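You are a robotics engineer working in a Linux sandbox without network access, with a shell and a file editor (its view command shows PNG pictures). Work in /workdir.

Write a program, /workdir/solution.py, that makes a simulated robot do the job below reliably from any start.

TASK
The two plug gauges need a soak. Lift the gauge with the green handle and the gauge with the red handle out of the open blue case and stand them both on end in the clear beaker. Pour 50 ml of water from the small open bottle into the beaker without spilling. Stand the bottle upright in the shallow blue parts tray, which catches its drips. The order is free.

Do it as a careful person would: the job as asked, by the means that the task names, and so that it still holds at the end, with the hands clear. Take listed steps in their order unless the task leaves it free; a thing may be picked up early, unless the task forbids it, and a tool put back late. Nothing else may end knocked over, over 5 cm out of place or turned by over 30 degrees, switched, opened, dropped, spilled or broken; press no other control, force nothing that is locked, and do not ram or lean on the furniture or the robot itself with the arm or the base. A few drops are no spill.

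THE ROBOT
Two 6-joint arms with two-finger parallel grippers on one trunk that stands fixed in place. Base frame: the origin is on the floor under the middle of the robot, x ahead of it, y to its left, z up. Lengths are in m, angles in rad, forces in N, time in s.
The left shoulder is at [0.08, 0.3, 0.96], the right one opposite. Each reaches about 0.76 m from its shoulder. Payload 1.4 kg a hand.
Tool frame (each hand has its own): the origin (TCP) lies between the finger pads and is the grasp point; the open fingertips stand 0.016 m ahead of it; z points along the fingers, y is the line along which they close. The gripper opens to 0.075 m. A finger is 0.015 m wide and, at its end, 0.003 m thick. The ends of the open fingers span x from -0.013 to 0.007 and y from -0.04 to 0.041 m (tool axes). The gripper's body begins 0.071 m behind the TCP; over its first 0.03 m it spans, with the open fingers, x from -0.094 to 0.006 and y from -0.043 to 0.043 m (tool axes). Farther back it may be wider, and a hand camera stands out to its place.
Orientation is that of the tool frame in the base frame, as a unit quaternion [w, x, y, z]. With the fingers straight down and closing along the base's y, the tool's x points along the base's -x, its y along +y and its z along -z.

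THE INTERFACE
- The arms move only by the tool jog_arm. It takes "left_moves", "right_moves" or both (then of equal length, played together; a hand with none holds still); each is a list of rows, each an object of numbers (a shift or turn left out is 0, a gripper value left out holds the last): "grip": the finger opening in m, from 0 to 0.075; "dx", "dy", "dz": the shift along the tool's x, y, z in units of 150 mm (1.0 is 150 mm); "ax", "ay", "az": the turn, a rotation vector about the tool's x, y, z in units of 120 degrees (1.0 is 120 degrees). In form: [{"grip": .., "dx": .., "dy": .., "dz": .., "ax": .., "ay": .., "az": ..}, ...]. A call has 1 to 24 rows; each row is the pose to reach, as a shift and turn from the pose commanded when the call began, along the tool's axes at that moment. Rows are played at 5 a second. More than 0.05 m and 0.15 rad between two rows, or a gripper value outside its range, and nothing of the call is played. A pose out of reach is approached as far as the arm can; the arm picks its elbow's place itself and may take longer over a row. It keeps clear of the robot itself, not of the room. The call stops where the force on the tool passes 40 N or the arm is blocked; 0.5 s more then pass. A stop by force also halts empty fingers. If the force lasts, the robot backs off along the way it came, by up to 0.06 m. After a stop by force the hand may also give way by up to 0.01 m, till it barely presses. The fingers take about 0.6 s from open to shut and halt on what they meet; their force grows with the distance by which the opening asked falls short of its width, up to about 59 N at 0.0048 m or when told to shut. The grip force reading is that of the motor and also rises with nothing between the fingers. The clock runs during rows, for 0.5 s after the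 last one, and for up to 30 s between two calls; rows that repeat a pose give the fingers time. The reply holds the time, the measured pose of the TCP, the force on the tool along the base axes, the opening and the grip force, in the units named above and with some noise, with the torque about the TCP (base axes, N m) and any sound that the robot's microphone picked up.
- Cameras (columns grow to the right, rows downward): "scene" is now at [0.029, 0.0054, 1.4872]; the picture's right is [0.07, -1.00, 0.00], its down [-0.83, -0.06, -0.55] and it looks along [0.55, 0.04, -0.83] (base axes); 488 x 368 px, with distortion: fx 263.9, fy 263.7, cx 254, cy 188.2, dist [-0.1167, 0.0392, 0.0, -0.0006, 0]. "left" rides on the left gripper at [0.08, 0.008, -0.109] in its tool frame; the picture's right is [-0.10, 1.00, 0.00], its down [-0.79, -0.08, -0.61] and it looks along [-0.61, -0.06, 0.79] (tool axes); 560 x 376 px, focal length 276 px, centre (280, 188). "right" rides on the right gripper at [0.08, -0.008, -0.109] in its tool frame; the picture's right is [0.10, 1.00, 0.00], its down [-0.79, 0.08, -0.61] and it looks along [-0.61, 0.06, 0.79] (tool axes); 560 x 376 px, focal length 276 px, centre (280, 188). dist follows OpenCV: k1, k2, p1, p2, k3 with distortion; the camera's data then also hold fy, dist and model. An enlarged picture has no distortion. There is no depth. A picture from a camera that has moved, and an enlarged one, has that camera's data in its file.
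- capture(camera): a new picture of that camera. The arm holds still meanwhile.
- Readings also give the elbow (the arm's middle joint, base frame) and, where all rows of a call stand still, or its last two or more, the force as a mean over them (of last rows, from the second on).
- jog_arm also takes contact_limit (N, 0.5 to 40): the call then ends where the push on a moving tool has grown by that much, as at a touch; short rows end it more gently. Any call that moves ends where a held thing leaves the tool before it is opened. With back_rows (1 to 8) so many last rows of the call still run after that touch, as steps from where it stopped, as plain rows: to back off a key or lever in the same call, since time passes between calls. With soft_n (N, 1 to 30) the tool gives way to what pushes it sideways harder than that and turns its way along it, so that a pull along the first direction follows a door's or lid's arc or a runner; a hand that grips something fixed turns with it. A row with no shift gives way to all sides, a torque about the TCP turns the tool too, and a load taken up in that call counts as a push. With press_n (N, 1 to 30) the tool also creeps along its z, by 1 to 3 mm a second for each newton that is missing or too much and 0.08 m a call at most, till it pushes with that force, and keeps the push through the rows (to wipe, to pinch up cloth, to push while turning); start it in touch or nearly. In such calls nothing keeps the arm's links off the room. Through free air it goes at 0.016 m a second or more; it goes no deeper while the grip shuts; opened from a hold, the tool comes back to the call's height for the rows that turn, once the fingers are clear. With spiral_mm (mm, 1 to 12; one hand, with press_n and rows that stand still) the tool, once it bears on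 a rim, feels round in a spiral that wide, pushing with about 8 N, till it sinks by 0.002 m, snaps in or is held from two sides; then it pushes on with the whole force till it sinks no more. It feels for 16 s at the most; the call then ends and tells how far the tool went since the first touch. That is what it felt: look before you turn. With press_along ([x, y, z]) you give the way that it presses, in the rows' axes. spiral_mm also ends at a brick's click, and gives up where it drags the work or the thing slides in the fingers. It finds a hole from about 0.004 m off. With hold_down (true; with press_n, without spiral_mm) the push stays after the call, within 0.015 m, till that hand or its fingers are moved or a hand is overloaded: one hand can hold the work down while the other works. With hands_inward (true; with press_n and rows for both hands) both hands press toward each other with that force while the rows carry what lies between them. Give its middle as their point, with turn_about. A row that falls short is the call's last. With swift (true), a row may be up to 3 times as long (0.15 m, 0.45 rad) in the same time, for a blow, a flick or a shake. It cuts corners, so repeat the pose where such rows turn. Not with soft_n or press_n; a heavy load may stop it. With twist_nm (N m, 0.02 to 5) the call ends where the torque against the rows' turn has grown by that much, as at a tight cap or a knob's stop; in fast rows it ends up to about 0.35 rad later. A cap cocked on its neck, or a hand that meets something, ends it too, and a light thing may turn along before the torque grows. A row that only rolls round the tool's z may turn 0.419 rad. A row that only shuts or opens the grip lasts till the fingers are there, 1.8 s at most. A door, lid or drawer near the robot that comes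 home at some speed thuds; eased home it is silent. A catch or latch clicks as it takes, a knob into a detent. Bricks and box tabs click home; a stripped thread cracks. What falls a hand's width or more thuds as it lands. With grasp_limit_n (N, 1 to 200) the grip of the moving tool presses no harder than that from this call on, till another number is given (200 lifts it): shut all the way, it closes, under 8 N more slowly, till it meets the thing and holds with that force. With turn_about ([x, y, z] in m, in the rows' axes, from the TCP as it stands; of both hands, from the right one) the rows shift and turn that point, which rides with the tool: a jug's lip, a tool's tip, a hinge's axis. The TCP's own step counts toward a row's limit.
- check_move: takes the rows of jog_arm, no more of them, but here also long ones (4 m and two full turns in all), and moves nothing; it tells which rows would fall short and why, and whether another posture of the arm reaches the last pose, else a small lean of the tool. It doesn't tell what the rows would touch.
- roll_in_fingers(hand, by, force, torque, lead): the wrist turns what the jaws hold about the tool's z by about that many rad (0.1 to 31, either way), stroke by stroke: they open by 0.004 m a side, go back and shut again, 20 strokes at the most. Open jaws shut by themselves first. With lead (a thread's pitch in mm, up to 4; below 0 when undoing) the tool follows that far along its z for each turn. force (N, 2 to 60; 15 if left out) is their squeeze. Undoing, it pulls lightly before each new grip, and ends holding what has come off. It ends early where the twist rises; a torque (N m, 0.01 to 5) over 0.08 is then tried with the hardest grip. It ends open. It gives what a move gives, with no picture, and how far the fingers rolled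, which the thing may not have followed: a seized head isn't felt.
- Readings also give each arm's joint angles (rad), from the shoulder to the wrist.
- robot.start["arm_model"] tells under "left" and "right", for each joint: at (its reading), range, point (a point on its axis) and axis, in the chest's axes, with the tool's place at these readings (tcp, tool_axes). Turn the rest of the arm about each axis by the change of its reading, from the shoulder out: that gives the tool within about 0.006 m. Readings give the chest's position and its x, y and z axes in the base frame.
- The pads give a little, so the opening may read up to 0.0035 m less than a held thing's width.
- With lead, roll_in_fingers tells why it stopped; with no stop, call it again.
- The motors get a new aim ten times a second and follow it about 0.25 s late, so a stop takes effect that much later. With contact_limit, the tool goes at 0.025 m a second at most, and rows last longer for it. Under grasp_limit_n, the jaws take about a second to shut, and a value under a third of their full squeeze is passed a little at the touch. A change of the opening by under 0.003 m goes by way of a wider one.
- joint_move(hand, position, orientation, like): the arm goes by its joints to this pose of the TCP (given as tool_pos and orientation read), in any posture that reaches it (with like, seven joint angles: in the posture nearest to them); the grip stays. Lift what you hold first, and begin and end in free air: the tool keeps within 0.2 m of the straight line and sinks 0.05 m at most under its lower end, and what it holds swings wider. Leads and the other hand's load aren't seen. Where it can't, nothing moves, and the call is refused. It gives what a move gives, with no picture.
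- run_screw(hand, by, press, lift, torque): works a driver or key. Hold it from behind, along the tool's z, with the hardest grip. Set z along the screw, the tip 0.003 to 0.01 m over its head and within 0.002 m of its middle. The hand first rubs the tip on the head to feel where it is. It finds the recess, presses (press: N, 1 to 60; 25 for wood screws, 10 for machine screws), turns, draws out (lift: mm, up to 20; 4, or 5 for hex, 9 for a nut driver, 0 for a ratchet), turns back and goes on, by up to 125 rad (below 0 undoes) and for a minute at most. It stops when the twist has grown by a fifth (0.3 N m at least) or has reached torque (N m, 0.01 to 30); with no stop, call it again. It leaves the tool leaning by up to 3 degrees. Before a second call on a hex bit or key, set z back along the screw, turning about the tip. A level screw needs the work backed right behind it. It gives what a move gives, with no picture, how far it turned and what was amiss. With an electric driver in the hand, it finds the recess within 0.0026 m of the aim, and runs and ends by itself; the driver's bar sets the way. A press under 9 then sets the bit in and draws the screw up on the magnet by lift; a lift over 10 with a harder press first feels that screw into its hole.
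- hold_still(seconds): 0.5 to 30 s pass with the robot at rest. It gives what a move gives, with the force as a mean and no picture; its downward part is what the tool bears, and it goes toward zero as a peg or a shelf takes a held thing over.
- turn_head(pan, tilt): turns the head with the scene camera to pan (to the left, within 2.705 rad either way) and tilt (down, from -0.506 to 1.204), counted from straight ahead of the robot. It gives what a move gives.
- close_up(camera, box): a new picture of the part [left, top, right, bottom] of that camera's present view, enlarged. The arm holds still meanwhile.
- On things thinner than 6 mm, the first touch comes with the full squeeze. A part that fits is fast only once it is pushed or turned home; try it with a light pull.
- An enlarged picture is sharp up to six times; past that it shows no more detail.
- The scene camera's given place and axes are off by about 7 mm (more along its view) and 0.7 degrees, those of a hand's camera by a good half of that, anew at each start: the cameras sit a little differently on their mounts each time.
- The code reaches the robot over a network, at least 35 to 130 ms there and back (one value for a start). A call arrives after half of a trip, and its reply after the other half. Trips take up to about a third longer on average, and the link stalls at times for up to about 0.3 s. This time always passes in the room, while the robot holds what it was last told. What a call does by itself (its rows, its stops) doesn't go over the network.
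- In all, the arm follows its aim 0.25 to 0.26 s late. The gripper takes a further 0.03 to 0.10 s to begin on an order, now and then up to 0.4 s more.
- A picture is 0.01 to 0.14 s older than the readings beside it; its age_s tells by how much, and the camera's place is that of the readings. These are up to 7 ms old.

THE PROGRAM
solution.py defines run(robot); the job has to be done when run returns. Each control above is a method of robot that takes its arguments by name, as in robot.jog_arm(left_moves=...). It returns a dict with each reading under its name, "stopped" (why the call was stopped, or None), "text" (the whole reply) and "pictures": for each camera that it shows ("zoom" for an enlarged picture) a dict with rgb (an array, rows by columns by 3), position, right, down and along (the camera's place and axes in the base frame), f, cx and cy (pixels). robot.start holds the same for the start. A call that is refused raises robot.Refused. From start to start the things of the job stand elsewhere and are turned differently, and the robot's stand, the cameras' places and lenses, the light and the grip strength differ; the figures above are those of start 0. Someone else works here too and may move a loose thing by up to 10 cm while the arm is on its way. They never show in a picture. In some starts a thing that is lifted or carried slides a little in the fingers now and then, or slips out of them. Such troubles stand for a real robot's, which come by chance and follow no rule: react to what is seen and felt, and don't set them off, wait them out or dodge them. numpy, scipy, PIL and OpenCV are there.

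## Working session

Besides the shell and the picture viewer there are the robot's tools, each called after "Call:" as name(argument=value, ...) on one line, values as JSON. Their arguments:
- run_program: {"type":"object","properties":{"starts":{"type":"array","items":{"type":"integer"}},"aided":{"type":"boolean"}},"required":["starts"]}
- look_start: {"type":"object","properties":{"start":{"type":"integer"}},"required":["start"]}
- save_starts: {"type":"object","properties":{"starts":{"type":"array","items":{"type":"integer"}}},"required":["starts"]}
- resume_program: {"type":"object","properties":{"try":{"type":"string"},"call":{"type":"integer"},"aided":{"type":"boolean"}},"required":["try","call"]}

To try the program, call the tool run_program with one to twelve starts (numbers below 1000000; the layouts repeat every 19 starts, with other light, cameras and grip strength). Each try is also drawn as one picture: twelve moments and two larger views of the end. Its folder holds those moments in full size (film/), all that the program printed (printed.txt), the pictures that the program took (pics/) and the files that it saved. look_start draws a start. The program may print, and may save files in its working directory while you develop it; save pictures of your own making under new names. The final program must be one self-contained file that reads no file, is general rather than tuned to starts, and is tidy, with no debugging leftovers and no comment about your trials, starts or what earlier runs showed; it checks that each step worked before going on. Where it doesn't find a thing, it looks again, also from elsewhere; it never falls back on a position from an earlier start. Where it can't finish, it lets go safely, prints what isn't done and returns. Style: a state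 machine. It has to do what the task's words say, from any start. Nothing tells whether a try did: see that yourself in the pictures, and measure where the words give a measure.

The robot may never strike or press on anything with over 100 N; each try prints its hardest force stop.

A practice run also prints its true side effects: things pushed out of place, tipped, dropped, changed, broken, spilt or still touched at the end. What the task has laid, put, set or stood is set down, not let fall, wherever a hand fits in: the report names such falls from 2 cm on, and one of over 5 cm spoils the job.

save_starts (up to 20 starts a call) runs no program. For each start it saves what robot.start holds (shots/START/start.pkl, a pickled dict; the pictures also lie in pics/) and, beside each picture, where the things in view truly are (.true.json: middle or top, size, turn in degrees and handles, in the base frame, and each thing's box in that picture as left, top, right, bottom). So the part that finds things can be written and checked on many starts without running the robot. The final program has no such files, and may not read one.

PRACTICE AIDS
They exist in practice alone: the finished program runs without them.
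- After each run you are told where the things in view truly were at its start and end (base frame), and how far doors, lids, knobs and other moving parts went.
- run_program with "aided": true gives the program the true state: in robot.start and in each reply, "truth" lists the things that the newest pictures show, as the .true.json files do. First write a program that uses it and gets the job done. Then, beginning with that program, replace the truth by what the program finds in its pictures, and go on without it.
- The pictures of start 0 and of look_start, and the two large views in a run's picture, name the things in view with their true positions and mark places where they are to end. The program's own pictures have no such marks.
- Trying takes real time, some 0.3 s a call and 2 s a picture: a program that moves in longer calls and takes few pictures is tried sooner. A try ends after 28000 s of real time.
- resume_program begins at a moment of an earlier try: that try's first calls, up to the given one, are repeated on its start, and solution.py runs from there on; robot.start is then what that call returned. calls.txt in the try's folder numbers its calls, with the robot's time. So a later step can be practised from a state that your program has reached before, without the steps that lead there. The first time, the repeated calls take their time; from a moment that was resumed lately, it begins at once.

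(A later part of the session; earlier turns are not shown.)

Call:
run_program(starts=[44,46,53,54,56,57,58,59,60,61,62,64], aided=true)

```text
start 44: the program ran to its end; ended at 498 s after 384 calls; force stops 0; side effects: none; picture: runs/032_start44/film.png
truly, at the start (base frame, m): green plug gauge middle [0.541, -0.15, 0.89], turned 180.0 degrees; sample beaker middle [0.464, -0.003, 0.927], turned 51.0 degrees; red plug gauge middle [0.491, -0.15, 0.89], turned 180.0 degrees; small water bottle middle [0.566, 0.224, 0.95], turned -175.0 degrees; parts tray top [0.423, 0.177, 0.884], turned 171.0 degrees; blue parts tray middle [0.423, 0.177, 0.889], turned 171.0 degrees; gauge case catch middle [0.449, -0.128, 0.905], slid to 0.022 (shut 0.0, open 0.022); blue gauge case middle [0.519, -0.15, 0.894], turned -180.0 degrees; belt emergency stop middle [0.455, 0.59, 0.961], slid to 0.0 (shut 0.0, open 0.008); gauge case lid middle [0.606, -0.151, 0.971], turned to 105.0 degrees (shut 0.0, open 105.0); belt speed dial middle [0.545, 0.59, 0.946], turned to 0.0 degrees (shut -90.0, open 90.0)
truly, at the end (base frame, m): green plug gauge middle [0.461, 0.0, 0.924], turned -174.0 degrees; sample beaker middle [0.464, -0.003, 0.927], turned 51.0 degrees; red plug gauge middle [0.475, 0.008, 0.924], turned -18.0 degrees; small water bottle middle [0.421, 0.186, 0.954], turned 146.0 degrees; parts tray top [0.423, 0.177, 0.884], turned 171.0 degrees; belt emergency stop middle [0.455, 0.59, 0.961], slid to 0.0 (shut 0.0, open 0.008); water bottle cap middle [0.45, 0.45, 0.887], turned -180.0 degrees; belt speed dial middle [0.545, 0.59, 0.946], turned to 0.0 degrees (shut -90.0, open 90.0); blue parts tray middle [0.423, 0.177, 0.889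], turned 171.0 degrees; right lane switch middle [0.545, 0.685, 0.943], turned to 0.0 degrees (shut -45.0, open 45.0)
truly, parts that move: gauge case catch slides from 0 (shut) to 22 (open) mm: 22 at the start, 22 to 22 on the way, 22 at the end; belt emergency stop slides from 0 (shut) to 8 (open) mm: 0 at the start, 0 to 0 on the way, 0 at the end; gauge case lid turns from 0 (shut) to 105 (open) degrees: 105 at the start, 105 to 105 on the way, 105 at the end; belt speed dial turns from -90 (shut) to 90 (open) degrees: 0 at the start, 0 to 0 on the way, 0 at the end; right lane switch turns from -45 (shut) to 45 (open) degrees: 0 at the start, 0 to 0 on the way, 0 at the end; left lane switch turns from -45 (shut) to 45 (open) degrees: 0 at the start, 0 to 0 on the way, 0 at the end
Setback in 'stand the red gauge': the right arm stopped short: stopped in row 14 (right hand): the held thing left the tool; the commanded pose is now the measured one
50 ml are in the beaker. The job is done.

start 46: the program ran to its end; ended at 414 s after 320 calls; force stops 0; side effects: none; picture: runs/032_start46/film.png
truly, at the start (base frame, m): green plug gauge middle [0.541, -0.1, 0.89], turned 180.0 degrees; sample beaker middle [0.43, 0.063, 0.927], turned 146.0 degrees; red plug gauge middle [0.491, -0.1, 0.89], turned 180.0 degrees; small water bottle middle [0.537, 0.193, 0.95], turned 160.0 degrees; parts tray top [0.43, 0.24, 0.884], turned -90.0 degrees; blue parts tray middle [0.43, 0.24, 0.889], turned -90.0 degrees; water bottle cap middle [0.45, 0.5, 0.887], turned -180.0 degrees; gauge case catch middle [0.449, -0.078, 0.905], slid to 0.022 (shut 0.0, open 0.022); blue gauge case middle [0.519, -0.1, 0.894], turned -180.0 degrees;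 gauge case lid middle [0.606, -0.101, 0.971], turned to 105.0 degrees (shut 0.0, open 105.0); belt emergency stop middle [0.455, 0.64, 0.961], slid to 0.0 (shut 0.0, open 0.008); belt speed dial middle [0.545, 0.64, 0.946], turned to 0.0 degrees (shut -90.0, open 90.0)
truly, at the end (base frame, m): green plug gauge middle [0.424, 0.063, 0.924], turned 108.0 degrees; sample beaker middle [0.43, 0.063, 0.927], turned 146.0 degrees; red plug gauge middle [0.44, 0.074, 0.924], turned 109.0 degrees; small water bottle middle [0.438, 0.219, 0.954], turned 113.0 degrees; parts tray top [0.433, 0.238, 0.884], turned -90.0 degrees; water bottle cap middle [0.45, 0.5, 0.887], turned -180.0 degrees; belt emergency stop middle [0.455, 0.64, 0.961], slid to 0.0 (shut 0.0, open 0.008); blue parts tray middle [0.433, 0.238, 0.889], turned -90.0 degrees; belt speed dial middle [0.545, 0.64, 0.946], turned to 0.0 degrees (shut -90.0, open 90.0); right lane switch middle [0.545, 0.735, 0.943], turned to 0.0 degrees (shut -45.0, open 45.0)
truly, parts that move: gauge case catch slides from 0 (shut) to 22 (open) mm: 22 at the start, 22 to 22 on the way, 22 at the end; gauge case lid turns from 0 (shut) to 105 (open) degrees: 105 at the start, 105 to 105 on the way, 105 at the end; belt emergency stop slides from 0 (shut) to 8 (open) mm: 0 at the start, 0 to 0 on the way, 0 at the end; belt speed dial turns from -90 (shut) to 90 (open) degrees: 0 at the start, 0 to 0 on the way, 0 at the end; right lane switch turns from -45 (shut) to 45 (open) degrees: 0 at the start, 0 to 0 on the way, 0 at the end
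51 ml are in the beaker. The job is done.

start 53: the program ran to its end; ended at 476 s after 389 calls; force stops 0; side effects: none; picture: runs/032_start53/film.png
truly, at the start (base frame, m): green plug gauge middle [0.491, -0.2, 0.89], turned 180.0 degrees; sample beaker middle [0.531, 0.013, 0.927], turned 104.0 degrees; red plug gauge middle [0.441, -0.2, 0.89], turned 180.0 degrees; small water bottle middle [0.493, 0.139, 0.95], turned 125.0 degrees; parts tray top [0.39, 0.275, 0.884], turned 3.0 degrees; blue parts tray middle [0.39, 0.275, 0.889], turned 3.0 degrees; water bottle cap middle [0.4, 0.4, 0.887], turned -180.0 degrees; belt emergency stop middle [0.405, 0.54, 0.961], slid to 0.0 (shut 0.0, open 0.008); belt speed dial middle [0.495, 0.54, 0.946], turned to 0.0 degrees (shut -90.0, open 90.0); gauge case catch middle [0.399, -0.178, 0.905], slid to 0.022 (shut 0.0, open 0.022); blue gauge case middle [0.469, -0.2, 0.894], turned -180.0 degrees; gauge case lid middle [0.556, -0.201, 0.971], turned to 105.0 degrees (shut 0.0, open 105.0)
truly, at the end (base frame, m): green plug gauge middle [0.528, 0.007, 0.924], turned 126.0 degrees; sample beaker middle [0.531, 0.013, 0.927], turned 104.0 degrees; red plug gauge middle [0.54, 0.024, 0.924], turned 100.0 degrees; small water bottle middle [0.39, 0.298, 0.954], turned 55.0 degrees; parts tray top [0.394, 0.273, 0.884], turned 3.0 degrees; belt emergency stop middle [0.405, 0.54, 0.961], slid to 0.0 (shut 0.0, open 0.008); water bottle cap middle [0.4, 0.4, 0.887], turned -180.0 degrees; belt speed dial middle [0.495, 0.54, 0.946], turned to 0.0 degrees (shut -90.0, open 90.0); blue parts tray middle [0.394, 0.273, 0.889], turned 3.0 degrees; right lane switch middle [0.495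, 0.635, 0.943], turned to 0.0 degrees (shut -45.0, open 45.0); left lane switch middle [0.495, 0.715, 0.943], turned to 0.0 degrees (shut -45.0, open 45.0); gauge case catch middle [0.404, -0.178, 0.905], slid to 0.022 (shut 0.0, open 0.022); blue gauge case middle [0.474, -0.2, 0.894], turned -180.0 degrees
truly, parts that move: belt emergency stop slides from 0 (shut) to 8 (open) mm: 0 at the start, 0 to 0 on the way, 0 at the end; belt speed dial turns from -90 (shut) to 90 (open) degrees: 0 at the start, 0 to 0 on the way, 0 at the end; gauge case catch slides from 0 (shut) to 22 (open) mm: 22 at the start, 22 to 22 on the way, 22 at the end; gauge case lid turns from 0 (shut) to 105 (open) degrees: 105 at the start, 105 to 105 on the way, 105 at the end; right lane switch turns from -45 (shut) to 45 (open) degrees: 0 at the start, 0 to 0 on the way, 0 at the end; left lane switch turns from -45 (shut) to 45 (open) degrees: 0 at the start, 0 to 0 on the way, 0 at the end
Setback in 'stand the red gauge': the gauge is not where it should be
48 ml are in the beaker. The job is done.

start 54: the program ran to its end; ended at 518 s after 421 calls; force stops 0; side effects: none; picture: runs/032_start54/film.png
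truly, at the start (base frame, m): green plug gauge middle [0.541, -0.2, 0.89], turned 180.0 degrees; sample beaker middle [0.554, -0.009, 0.927], turned -134.0 degrees; red plug gauge middle [0.491, -0.2, 0.89], turned 180.0 degrees; small water bottle middle [0.569, 0.278, 0.95], turned -98.0 degrees; parts tray top [0.529, 0.147, 0.884], turned -11.0 degrees; gauge case catch middle [0.449, -0.178, 0.905], slid to 0.022 (shut 0.0, open 0.022); blue gauge case middle [0.519, -0.2, 0.894], turned -180.0 degrees; blue parts tray middle [0.529, 0.147, 0.889], turned -11.0 degrees; gauge case lid middle [0.606, -0.201, 0.971], turned to 105.0 degrees (shut 0.0, open 105.0); belt speed dial middle [0.545, 0.54, 0.946], turned to 0.0 degrees (shut -90.0, open 90.0); right lane switch middle [0.545, 0.635, 0.943], turned to 0.0 degrees (shut -45.0, open 45.0)
truly, at the end (base frame, m): green plug gauge middle [0.548, -0.013, 0.924], turned 171.0 degrees; sample beaker middle [0.554, -0.009, 0.927], turned -134.0 degrees; red plug gauge middle [0.554, 0.004, 0.924], turned 64.0 degrees; small water bottle middle [0.534, 0.145, 0.954], turned -142.0 degrees; parts tray top [0.532, 0.146, 0.884], turned -11.0 degrees; belt emergency stop middle [0.455, 0.54, 0.961], slid to 0.0 (shut 0.0, open 0.008); water bottle cap middle [0.45, 0.4, 0.887], turned -180.0 degrees; belt speed dial middle [0.545, 0.54, 0.946], turned to 0.0 degrees (shut -90.0, open 90.0); right lane switch middle [0.545, 0.635, 0.943], turned to 0.0 degrees (shut -45.0, open 45.0); left lane switch middle [0.545, 0.715, 0.943], turned to 0.0 degrees (shut -45.0, open 45.0); gauge case catch middle [0.453, -0.18, 0.905], slid to 0.022 (shut 0.0, open 0.022)
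truly, parts that move: gauge case catch slides from 0 (shut) to 22 (open) mm: 22 at the start, 22 to 22 on the way, 22 at the end; gauge case lid turns from 0 (shut) to 105 (open) degrees: 105 at the start, 105 to 105 on the way, 105 at the end; belt speed dial turns from -90 (shut) to 90 (open) degrees: 0 at the start, 0 to 0 on the way, 0 at the end; right lane switch turns from -45 (shut) to 45 (open) degrees: 0 at the start, 0 to 0 on the way, 0 at the end; belt emergency stop slides from 0 (shut) to 8 (open) mm: 0 at the start, 0 to 0 on the way, 0 at the end; left lane switch turns from -45 (shut) to 45 (open) degrees: 0 at the start, 0 to 0 on the way, 0 at the end
Setback in 'stand the red gauge': the right arm stopped short: stopped in row 9 (right hand): the held thing left the tool; the commanded pose is now the measured one
48 ml are in the beaker. The job is done.

start 56: the program ran to its end; ended at 462 s after 389 calls; force stops 0; side effects: none; picture: runs/032_start56/film.png
truly, at the start (base frame, m): green plug gauge middle [0.541, -0.15, 0.89], turned 180.0 degrees; sample beaker middle [0.552, 0.065, 0.927], turned -107.0 degrees; red plug gauge middle [0.491, -0.15, 0.89], turned 180.0 degrees; small water bottle middle [0.575, 0.16, 0.95], turned -31.0 degrees; parts tray top [0.431, 0.211, 0.884], turned -108.0 degrees; blue parts tray middle [0.431, 0.211, 0.889], turned -108.0 degrees; water bottle cap middle [0.45, 0.45, 0.887], turned -180.0 degrees; gauge case catch middle [0.449, -0.128, 0.905], slid to 0.022 (shut 0.0, open 0.022); blue gauge case middle [0.519, -0.15, 0.894], turned -180.0 degrees; gauge case lid middle [0.606, -0.151, 0.971], turned to 105.0 degrees (shut 0.0, open 105.0); belt speed dial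 middle [0.545, 0.59, 0.946], turned to 0.0 degrees (shut -90.0, open 90.0)
truly, at the end (base frame, m): green plug gauge middle [0.55, 0.061, 0.924], turned 162.0 degrees; sample beaker middle [0.552, 0.065, 0.927], turned -107.0 degrees; red plug gauge middle [0.563, 0.075, 0.924], turned 76.0 degrees; small water bottle middle [0.447, 0.206, 0.954], turned -80.0 degrees; parts tray top [0.434, 0.209, 0.884], turned -108.0 degrees; water bottle cap middle [0.45, 0.45, 0.887], turned -180.0 degrees; belt emergency stop middle [0.455, 0.59, 0.961], slid to 0.0 (shut 0.0, open 0.008); belt speed dial middle [0.545, 0.59, 0.946], turned to 0.0 degrees (shut -90.0, open 90.0); blue parts tray middle [0.434, 0.209, 0.889], turned -108.0 degrees; right lane switch middle [0.545, 0.685, 0.943], turned to 0.0 degrees (shut -45.0, open 45.0)
truly, parts that move: gauge case catch slides from 0 (shut) to 22 (open) mm: 22 at the start, 22 to 22 on the way, 22 at the end; gauge case lid turns from 0 (shut) to 105 (open) degrees: 105 at the start, 105 to 105 on the way, 105 at the end; belt speed dial turns from -90 (shut) to 90 (open) degrees: 0 at the start, 0 to 0 on the way, 0 at the end; right lane switch turns from -45 (shut) to 45 (open) degrees: 0 at the start, 0 to 0 on the way, 0 at the end; belt emergency stop slides from 0 (shut) to 8 (open) mm: 0 at the start, 0 to 0 on the way, 0 at the end; left lane switch turns from -45 (shut) to 45 (open) degrees: 0 at the start, 0 to 0 on the way, 0 at the end
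52 ml are in the beaker. The job is done.

start 57: the program ran to its end; ended at 463 s after 368 calls; force stops 0; side effects: none; picture: runs/032_start57/film.png
truly, at the start (base frame, m): green plug gauge middle [0.541, -0.15, 0.89], turned 180.0 degrees; sample beaker middle [0.528, -0.005, 0.927], turned 151.0 degrees; red plug gauge middle [0.491, -0.15, 0.89], turned 180.0 degrees; small water bottle middle [0.583, 0.173, 0.95], turned 91.0 degrees; parts tray top [0.429, 0.25, 0.884], turned 97.0 degrees; blue parts tray middle [0.429, 0.25, 0.889], turned 97.0 degrees; water bottle cap middle [0.45, 0.45, 0.887], turned -180.0 degrees; gauge case catch middle [0.449, -0.128, 0.905], slid to 0.022 (shut 0.0, open 0.022); blue gauge case middle [0.519, -0.15, 0.894], turned -180.0 degrees; gauge case lid middle [0.606, -0.151, 0.971], turned to 105.0 degrees (shut 0.0, open 105.0); belt speed dial middle [0.545, 0.59, 0.946], turned to 0.0 degrees (shut -90.0, open 90.0)
truly, at the end (base frame, m): sample beaker middle [0.528, -0.005, 0.927], turned 151.0 degrees; red plug gauge middle [0.529, 0.009, 0.924], turned 128.0 degrees; small water bottle middle [0.435, 0.242, 0.954], turned 17.0 degrees; parts tray top [0.433, 0.248, 0.884], turned 97.0 degrees; water bottle cap middle [0.45, 0.45, 0.887], turned -180.0 degrees; belt emergency stop middle [0.455, 0.59, 0.961], slid to 0.0 (shut 0.0, open 0.008); blue parts tray middle [0.433, 0.248, 0.889], turned 97.0 degrees; belt speed dial middle [0.545, 0.59, 0.946], turned to 0.0 degrees (shut -90.0, open 90.0); right lane switch middle [0.545, 0.685, 0.943], turned to 0.0 degrees (shut -45.0, open 45.0); gauge case catch middle [0.45, -0.127, 0.905], slid to 0.022 (shut 0.0, open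 0.022)
truly, parts that move: gauge case catch slides from 0 (shut) to 22 (open) mm: 22 at the start, 22 to 22 on the way, 22 at the end; gauge case lid turns from 0 (shut) to 105 (open) degrees: 105 at the start, 105 to 105 on the way, 105 at the end; belt speed dial turns from -90 (shut) to 90 (open) degrees: 0 at the start, 0 to 0 on the way, 0 at the end; belt emergency stop slides from 0 (shut) to 8 (open) mm: 0 at the start, 0 to 0 on the way, 0 at the end; right lane switch turns from -45 (shut) to 45 (open) degrees: 0 at the start, 0 to 0 on the way, 0 at the end
50 ml are in the beaker. The job is done.

start 58: the program ran to its end; ended at 502 s after 404 calls; force stops 0; side effects: none; picture: runs/032_start58/film.png
truly, at the start (base frame, m): green plug gauge middle [0.541, -0.15, 0.89], turned 180.0 degrees; sample beaker middle [0.46, 0.067, 0.927], turned -81.0 degrees; red plug gauge middle [0.491, -0.15, 0.89], turned 180.0 degrees; small water bottle middle [0.579, 0.091, 0.95], turned -14.0 degrees; parts tray top [0.43, 0.208, 0.884], turned 173.0 degrees; blue parts tray middle [0.43, 0.208, 0.889], turned 173.0 degrees; water bottle cap middle [0.45, 0.45, 0.887], turned -180.0 degrees; gauge case catch middle [0.449, -0.128, 0.905], slid to 0.022 (shut 0.0, open 0.022); blue gauge case middle [0.519, -0.15, 0.894], turned -180.0 degrees; gauge case lid middle [0.606, -0.151, 0.971], turned to 105.0 degrees (shut 0.0, open 105.0); belt speed dial middle [0.545, 0.59, 0.946], turned to 0.0 degrees (shut -90.0, open 90.0)
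truly, at the end (base frame, m): green plug gauge middle [0.456, 0.055, 0.924], turned 166.0 degrees; sample beaker middle [0.46, 0.067, 0.927], turned -82.0 degrees; red plug gauge middle [0.469, 0.074, 0.924], turned 103.0 degrees; small water bottle middle [0.433, 0.216, 0.954], turned -8.0 degrees; parts tray top [0.435, 0.206, 0.884], turned 173.0 degrees; belt emergency stop middle [0.455, 0.59, 0.961], slid to 0.0 (shut 0.0, open 0.008); water bottle cap middle [0.45, 0.45, 0.887], turned -180.0 degrees; belt speed dial middle [0.545, 0.59, 0.946], turned to 0.0 degrees (shut -90.0, open 90.0); blue parts tray middle [0.435, 0.206, 0.889], turned 173.0 degrees; right lane switch middle [0.545, 0.685, 0.943], turned to 0.0 degrees (shut -45.0, open 45.0)
truly, parts that move: gauge case catch slides from 0 (shut) to 22 (open) mm: 22 at the start, 22 to 22 on the way, 22 at the end; gauge case lid turns from 0 (shut) to 105 (open) degrees: 105 at the start, 105 to 105 on the way, 105 at the end; belt speed dial turns from -90 (shut) to 90 (open) degrees: 0 at the start, 0 to 0 on the way, 0 at the end; right lane switch turns from -45 (shut) to 45 (open) degrees: 0 at the start, 0 to 0 on the way, 0 at the end; belt emergency stop slides from 0 (shut) to 8 (open) mm: 0 at the start, 0 to 0 on the way, 0 at the end; left lane switch turns from -45 (shut) to 45 (open) degrees: 0 at the start, 0 to 0 on the way, 0 at the end
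Setback in 'stand the green gauge': the gauge is not where it was
49 ml are in the beaker. The job is done.

start 59: the program ran to its end; ended at 458 s after 362 calls; force stops 0; side effects: none; picture: runs/032_start59/film.png
truly, at the start (base frame, m): green plug gauge middle [0.541, -0.15, 0.89], turned 180.0 degrees; sample beaker middle [0.474, 0.017, 0.927], turned 145.0 degrees; red plug gauge middle [0.491, -0.15, 0.89], turned 180.0 degrees; small water bottle middle [0.596, 0.241, 0.95], turned -150.0 degrees; parts tray top [0.437, 0.249, 0.884], turned 21.0 degrees; blue parts tray middle [0.437, 0.249, 0.889], turned 21.0 degrees; water bottle cap middle [0.45, 0.45, 0.887], turned -180.0 degrees; gauge case catch middle [0.449, -0.128, 0.905], slid to 0.022 (shut 0.0, open 0.022); blue gauge case middle [0.519, -0.15, 0.894], turned -180.0 degrees; gauge case lid middle [0.606, -0.151, 0.971], turned to 105.0 degrees (shut 0.0, open 105.0); belt speed dial middle [0.545, 0.59, 0.946], turned to 0.0 degrees (shut -90.0, open 90.0)
truly, at the end (base frame, m): green plug gauge middle [0.472, 0.015, 0.924], turned -168.0 degrees; sample beaker middle [0.474, 0.017, 0.927], turned 145.0 degrees; red plug gauge middle [0.476, 0.031, 0.924], turned 133.0 degrees; small water bottle middle [0.44, 0.237, 0.954], turned 117.0 degrees; parts tray top [0.441, 0.247, 0.884], turned 21.0 degrees; water bottle cap middle [0.45, 0.45, 0.887], turned -180.0 degrees; belt emergency stop middle [0.455, 0.59, 0.961], slid to 0.0 (shut 0.0, open 0.008); blue parts tray middle [0.441, 0.247, 0.889], turned 21.0 degrees; belt speed dial middle [0.545, 0.59, 0.946], turned to 0.0 degrees (shut -90.0, open 90.0); right lane switch middle [0.545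, 0.685, 0.943], turned to 0.0 degrees (shut -45.0, open 45.0); gauge case catch middle [0.452, -0.128, 0.905], slid to 0.022 (shut 0.0, open 0.022)
truly, parts that move: gauge case catch slides from 0 (shut) to 22 (open) mm: 22 at the start, 22 to 22 on the way, 22 at the end; gauge case lid turns from 0 (shut) to 105 (open) degrees: 105 at the start, 105 to 105 on the way, 105 at the end; belt speed dial turns from -90 (shut) to 90 (open) degrees: 0 at the start, 0 to 0 on the way, 0 at the end; belt emergency stop slides from 0 (shut) to 8 (open) mm: 0 at the start, 0 to 0 on the way, 0 at the end; right lane switch turns from -45 (shut) to 45 (open) degrees: 0 at the start, 0 to 0 on the way, 0 at the end
49 ml are in the beaker. The job is done.

start 60: the program ran to its end; ended at 442 s after 351 calls; force stops 0; side effects: none; picture: runs/032_start60/film.png
truly, at the start (base frame, m): green plug gauge middle [0.491, -0.1, 0.89], turned 180.0 degrees; sample beaker middle [0.418, 0.053, 0.927], turned 96.0 degrees; red plug gauge middle [0.441, -0.1, 0.89], turned 180.0 degrees; small water bottle middle [0.49, 0.295, 0.95], turned 18.0 degrees; parts tray top [0.38, 0.24, 0.884], turned -90.0 degrees; blue parts tray middle [0.38, 0.24, 0.889], turned -90.0 degrees; water bottle cap middle [0.4, 0.5, 0.887], turned -180.0 degrees; gauge case catch middle [0.399, -0.078, 0.905], slid to 0.022 (shut 0.0, open 0.022)
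truly, at the end (base frame, m): green plug gauge middle [0.42, 0.052, 0.924], turned 122.0 degrees; sample beaker middle [0.418, 0.053, 0.927], turned 96.0 degrees; red plug gauge middle [0.428, 0.067, 0.924], turned 109.0 degrees; small water bottle middle [0.378, 0.245, 0.954], turned -13.0 degrees; parts tray top [0.382, 0.237, 0.884], turned -90.0 degrees; water bottle cap middle [0.4, 0.5, 0.887], turned -180.0 degrees; belt emergency stop middle [0.405, 0.64, 0.961], slid to 0.0 (shut 0.0, open 0.008); blue parts tray middle [0.382, 0.237, 0.889], turned -90.0 degrees; belt speed dial middle [0.495, 0.64, 0.946], turned to 0.0 degrees (shut -90.0, open 90.0); right lane switch middle [0.495, 0.735, 0.943], turned to 0.0 degrees (shut -45.0, open 45.0)
truly, parts that move: gauge case catch slides from 0 (shut) to 22 (open) mm: 22 at the start, 22 to 22 on the way, 22 at the end; gauge case lid turns from 0 (shut) to 105 (open) degrees: 105 at the start, 105 to 105 on the way, 105 at the end; belt emergency stop slides from 0 (shut) to 8 (open) mm: 0 at the start, 0 to 0 on the way, 0 at the end; belt speed dial turns from -90 (shut) to 90 (open) degrees: 0 at the start, 0 to 0 on the way, 0 at the end; right lane switch turns from -45 (shut) to 45 (open) degrees: 0 at the start, 0 to 0 on the way, 0 at the end
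49 ml are in the beaker. The job is done.

start 61: the program ran to its end; ended at 528 s after 393 calls; force stops 0; side effects: none; picture: runs/032_start61/film.png
truly, at the start (base frame, m): green plug gauge middle [0.591, -0.2, 0.89], turned 180.0 degrees; sample beaker middle [0.61, 0.029, 0.927], turned -43.0 degrees; red plug gauge middle [0.541, -0.2, 0.89], turned 180.0 degrees; small water bottle middle [0.615, 0.133, 0.95], turned -118.0 degrees; parts tray top [0.461, 0.14, 0.884], turned 84.0 degrees; blue parts tray middle [0.461, 0.14, 0.889], turned 84.0 degrees; gauge case catch middle [0.499, -0.178, 0.905], slid to 0.022 (shut 0.0, open 0.022); blue gauge case middle [0.569, -0.2, 0.894], turned -180.0 degrees; belt emergency stop middle [0.505, 0.54, 0.961], slid to 0.0 (shut 0.0, open 0.008); gauge case lid middle [0.656, -0.201, 0.971], turned to 105.0 degrees (shut 0.0, open 105.0); belt speed dial middle [0.595, 0.54, 0.946], turned to 0.0 degrees (shut -90.0, open 90.0); right lane switch middle [0.595, 0.635, 0.943], turned to 0.0 degrees (shut -45.0, open 45.0)
truly, at the end (base frame, m): green plug gauge middle [0.592, -0.2, 0.89], turned -180.0 degrees; sample beaker middle [0.61, 0.029, 0.927], turned -43.0 degrees; red plug gauge middle [0.508, -0.44, 0.886], turned 48.0 degrees; small water bottle middle [0.465, 0.138, 0.954], turned -166.0 degrees; parts tray top [0.465, 0.138, 0.884], turned 84.0 degrees; belt emergency stop middle [0.505, 0.54, 0.961], slid to 0.0 (shut 0.0, open 0.008); water bottle cap middle [0.5, 0.4, 0.887], turned -180.0 degrees; belt speed dial middle [0.595, 0.54, 0.946], turned to 0.0 degrees (shut -90.0, open 90.0); right lane switch middle [0.595, 0.635, 0.943], turned to 0.0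 degrees (shut -45.0, open 45.0); gauge case catch middle [0.5, -0.178, 0.905], slid to 0.022 (shut 0.0, open 0.022)
truly, parts that move: gauge case catch slides from 0 (shut) to 22 (open) mm: 22 at the start, 22 to 22 on the way, 22 at the end; belt emergency stop slides from 0 (shut) to 8 (open) mm: 0 at the start, 0 to 0 on the way, 0 at the end; gauge case lid turns from 0 (shut) to 105 (open) degrees: 105 at the start, 105 to 105 on the way, 105 at the end; belt speed dial turns from -90 (shut) to 90 (open) degrees: 0 at the start, 0 to 0 on the way, 0 at the end; right lane switch turns from -45 (shut) to 45 (open) degrees: 0 at the start, 0 to 0 on the way, 0 at the end; left lane switch turns from -45 (shut) to 45 (open) degrees: 0 at the start, 0 to 0 on the way, 0 at the end
Setback in 'stand the red gauge': no free place to lay the gauge down
Setback in 'stand the red gauge': no free place to lay the gauge down
Setback in 'stand the red gauge': no free place to lay the gauge down
Setback in 'stand the red gauge': no free place to lay the gauge down
Setback in 'stand the red gauge': no free place to lay the gauge down
Setback in 'stand the red gauge': no free place to lay the gauge down
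Setback in 'stand the red gauge': no free place to lay the gauge down
Setback in 'stand the red gauge': no free place to lay the gauge down
Setback in 'stand the red gauge': no free place to lay the gauge down
Setback in 'stand the red gauge': no free place to lay the gauge down
Setback in 'stand the red gauge': no free place to lay the gauge down
Setback in 'stand the red gauge': no free place to lay the gauge down
Setback in 'stand the green gauge': no free place to lay the gauge down
Setback in 'stand the green gauge': no free place to lay the gauge down
Setback in 'stand the green gauge': no free place to lay the gauge down
Setback in 'stand the green gauge': no free place to lay the gauge down
Setback in 'stand the green gauge': no free place to lay the gauge down
Setback in 'stand the green gauge': no free place to lay the gauge down
Setback in 'stand the green gauge': no free place to lay the gauge down
Setback in 'stand the green gauge': no free place to lay the gauge down
Setback in 'stand the green gauge': no free place to lay the gauge down
Setback in 'stand the green gauge': no free place to lay the gauge down
Setback in 'stand the green gauge': no free place to lay the gauge down
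Setback in 'stand the green gauge': no free place to lay the gauge down
Setback in 'let go': no free place to lay the gauge down
56 ml are in the beaker. Not done: stand the red gauge, stand the green gauge.

start 62: the program ran to its end; ended at 452 s after 355 calls; force stops 0; side effects: none; picture: runs/032_start62/film.png
truly, at the start (base frame, m): green plug gauge middle [0.541, -0.1, 0.89], turned 180.0 degrees; sample beaker middle [0.44, 0.096, 0.927], turned 95.0 degrees; red plug gauge middle [0.491, -0.1, 0.89], turned 180.0 degrees; small water bottle middle [0.547, 0.407, 0.95], turned 143.0 degrees; parts tray top [0.42, 0.238, 0.884], turned 0.0 degrees; blue parts tray middle [0.42, 0.238, 0.889], turned 0.0 degrees; water bottle cap middle [0.45, 0.5, 0.887], turned -180.0 degrees; gauge case catch middle [0.449, -0.078, 0.905], slid to 0.022 (shut 0.0, open 0.022); blue gauge case middle [0.519, -0.1, 0.894], turned -180.0 degrees; gauge case lid middle [0.606, -0.101, 0.971], turned to 105.0 degrees (shut 0.0, open 105.0); belt emergency stop middle [0.455, 0.64, 0.961], slid to 0.0 (shut 0.0, open 0.008); belt speed dial middle [0.545, 0.64, 0.946], turned to 0.0 degrees (shut -90.0, open 90.0)
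truly, at the end (base frame, m): green plug gauge middle [0.435, 0.094, 0.924], turned 114.0 degrees; sample beaker middle [0.44, 0.096, 0.927], turned 95.0 degrees; red plug gauge middle [0.445, 0.109, 0.924], turned 128.0 degrees; small water bottle middle [0.427, 0.238, 0.954], turned 71.0 degrees; parts tray top [0.422, 0.237, 0.884], turned 0.0 degrees; water bottle cap middle [0.45, 0.5, 0.887], turned -180.0 degrees; belt emergency stop middle [0.455, 0.64, 0.961], slid to 0.0 (shut 0.0, open 0.008); blue parts tray middle [0.422, 0.237, 0.889], turned 0.0 degrees; belt speed dial middle [0.545, 0.64, 0.946], turned to 0.0 degrees (shut -90.0, open 90.0); right lane switch middle [0.545, 0.735, 0.943], turned to 0.0 degrees (shut -45.0, open 45.0)
truly, parts that move: gauge case catch slides from 0 (shut) to 22 (open) mm: 22 at the start, 22 to 22 on the way, 22 at the end; gauge case lid turns from 0 (shut) to 105 (open) degrees: 105 at the start, 105 to 105 on the way, 105 at the end; belt emergency stop slides from 0 (shut) to 8 (open) mm: 0 at the start, 0 to 0 on the way, 0 at the end; belt speed dial turns from -90 (shut) to 90 (open) degrees: 0 at the start, 0 to 0 on the way, 0 at the end; right lane switch turns from -45 (shut) to 45 (open) degrees: 0 at the start, 0 to 0 on the way, 0 at the end
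50 ml are in the beaker. The job is done.

start 64: the program ran to its end; ended at 479 s after 390 calls; force stops 0; side effects: none; picture: runs/032_start64/film.png
truly, at the start (base frame, m): green plug gauge middle [0.541, -0.15, 0.89], turned 180.0 degrees; sample beaker middle [0.514, 0.028, 0.927], turned -173.0 degrees; red plug gauge middle [0.491, -0.15, 0.89], turned 180.0 degrees; small water bottle middle [0.608, 0.267, 0.95], turned -166.0 degrees; parts tray top [0.435, 0.218, 0.884], turned 84.0 degrees; blue parts tray middle [0.435, 0.218, 0.889], turned 84.0 degrees; water bottle cap middle [0.45, 0.45, 0.887], turned -180.0 degrees; gauge case catch middle [0.449, -0.128, 0.905], slid to 0.022 (shut 0.0, open 0.022); blue gauge case middle [0.519, -0.15, 0.894], turned -180.0 degrees; belt emergency stop middle [0.455, 0.59, 0.961], slid to 0.0 (shut 0.0, open 0.008); gauge case lid middle [0.606, -0.151, 0.971], turned to 105.0 degrees (shut 0.0, open 105.0); belt speed dial middle [0.545, 0.59, 0.946], turned to 0.0 degrees (shut -90.0, open 90.0)
truly, at the end (base frame, m): sample beaker middle [0.512, 0.029, 0.927], turned -172.0 degrees; red plug gauge middle [0.526, 0.033, 0.924], turned 106.0 degrees; small water bottle middle [0.438, 0.216, 0.954], turned 162.0 degrees; parts tray top [0.438, 0.217, 0.884], turned 84.0 degrees; belt emergency stop middle [0.455, 0.59, 0.961], slid to 0.0 (shut 0.0, open 0.008); water bottle cap middle [0.45, 0.45, 0.887], turned -180.0 degrees; belt speed dial middle [0.545, 0.59, 0.946], turned to 0.0 degrees (shut -90.0, open 90.0); blue parts tray middle [0.438, 0.217, 0.889], turned 84.0 degrees; right lane switch middle [0.545, 0.685, 0.943], turned to 0.0 degrees (shut -45.0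, open 45.0); gauge case catch middle [0.449, -0.127, 0.905], slid to 0.022 (shut 0.0, open 0.022)
truly, parts that move: gauge case catch slides from 0 (shut) to 22 (open) mm: 22 at the start, 22 to 22 on the way, 22 at the end; belt emergency stop slides from 0 (shut) to 8 (open) mm: 0 at the start, 0 to 0 on the way, 0 at the end; gauge case lid turns from 0 (shut) to 105 (open) degrees: 105 at the start, 105 to 105 on the way, 105 at the end; belt speed dial turns from -90 (shut) to 90 (open) degrees: 0 at the start, 0 to 0 on the way, 0 at the end; right lane switch turns from -45 (shut) to 45 (open) degrees: 0 at the start, 0 to 0 on the way, 0 at the end; left lane switch turns from -45 (shut) to 45 (open) degrees: 0 at the start, 0 to 0 on the way, 0 at the end
Setback in 'pour': the bottle slipped in the fingers
52 ml are in the beaker. The job is done.
```

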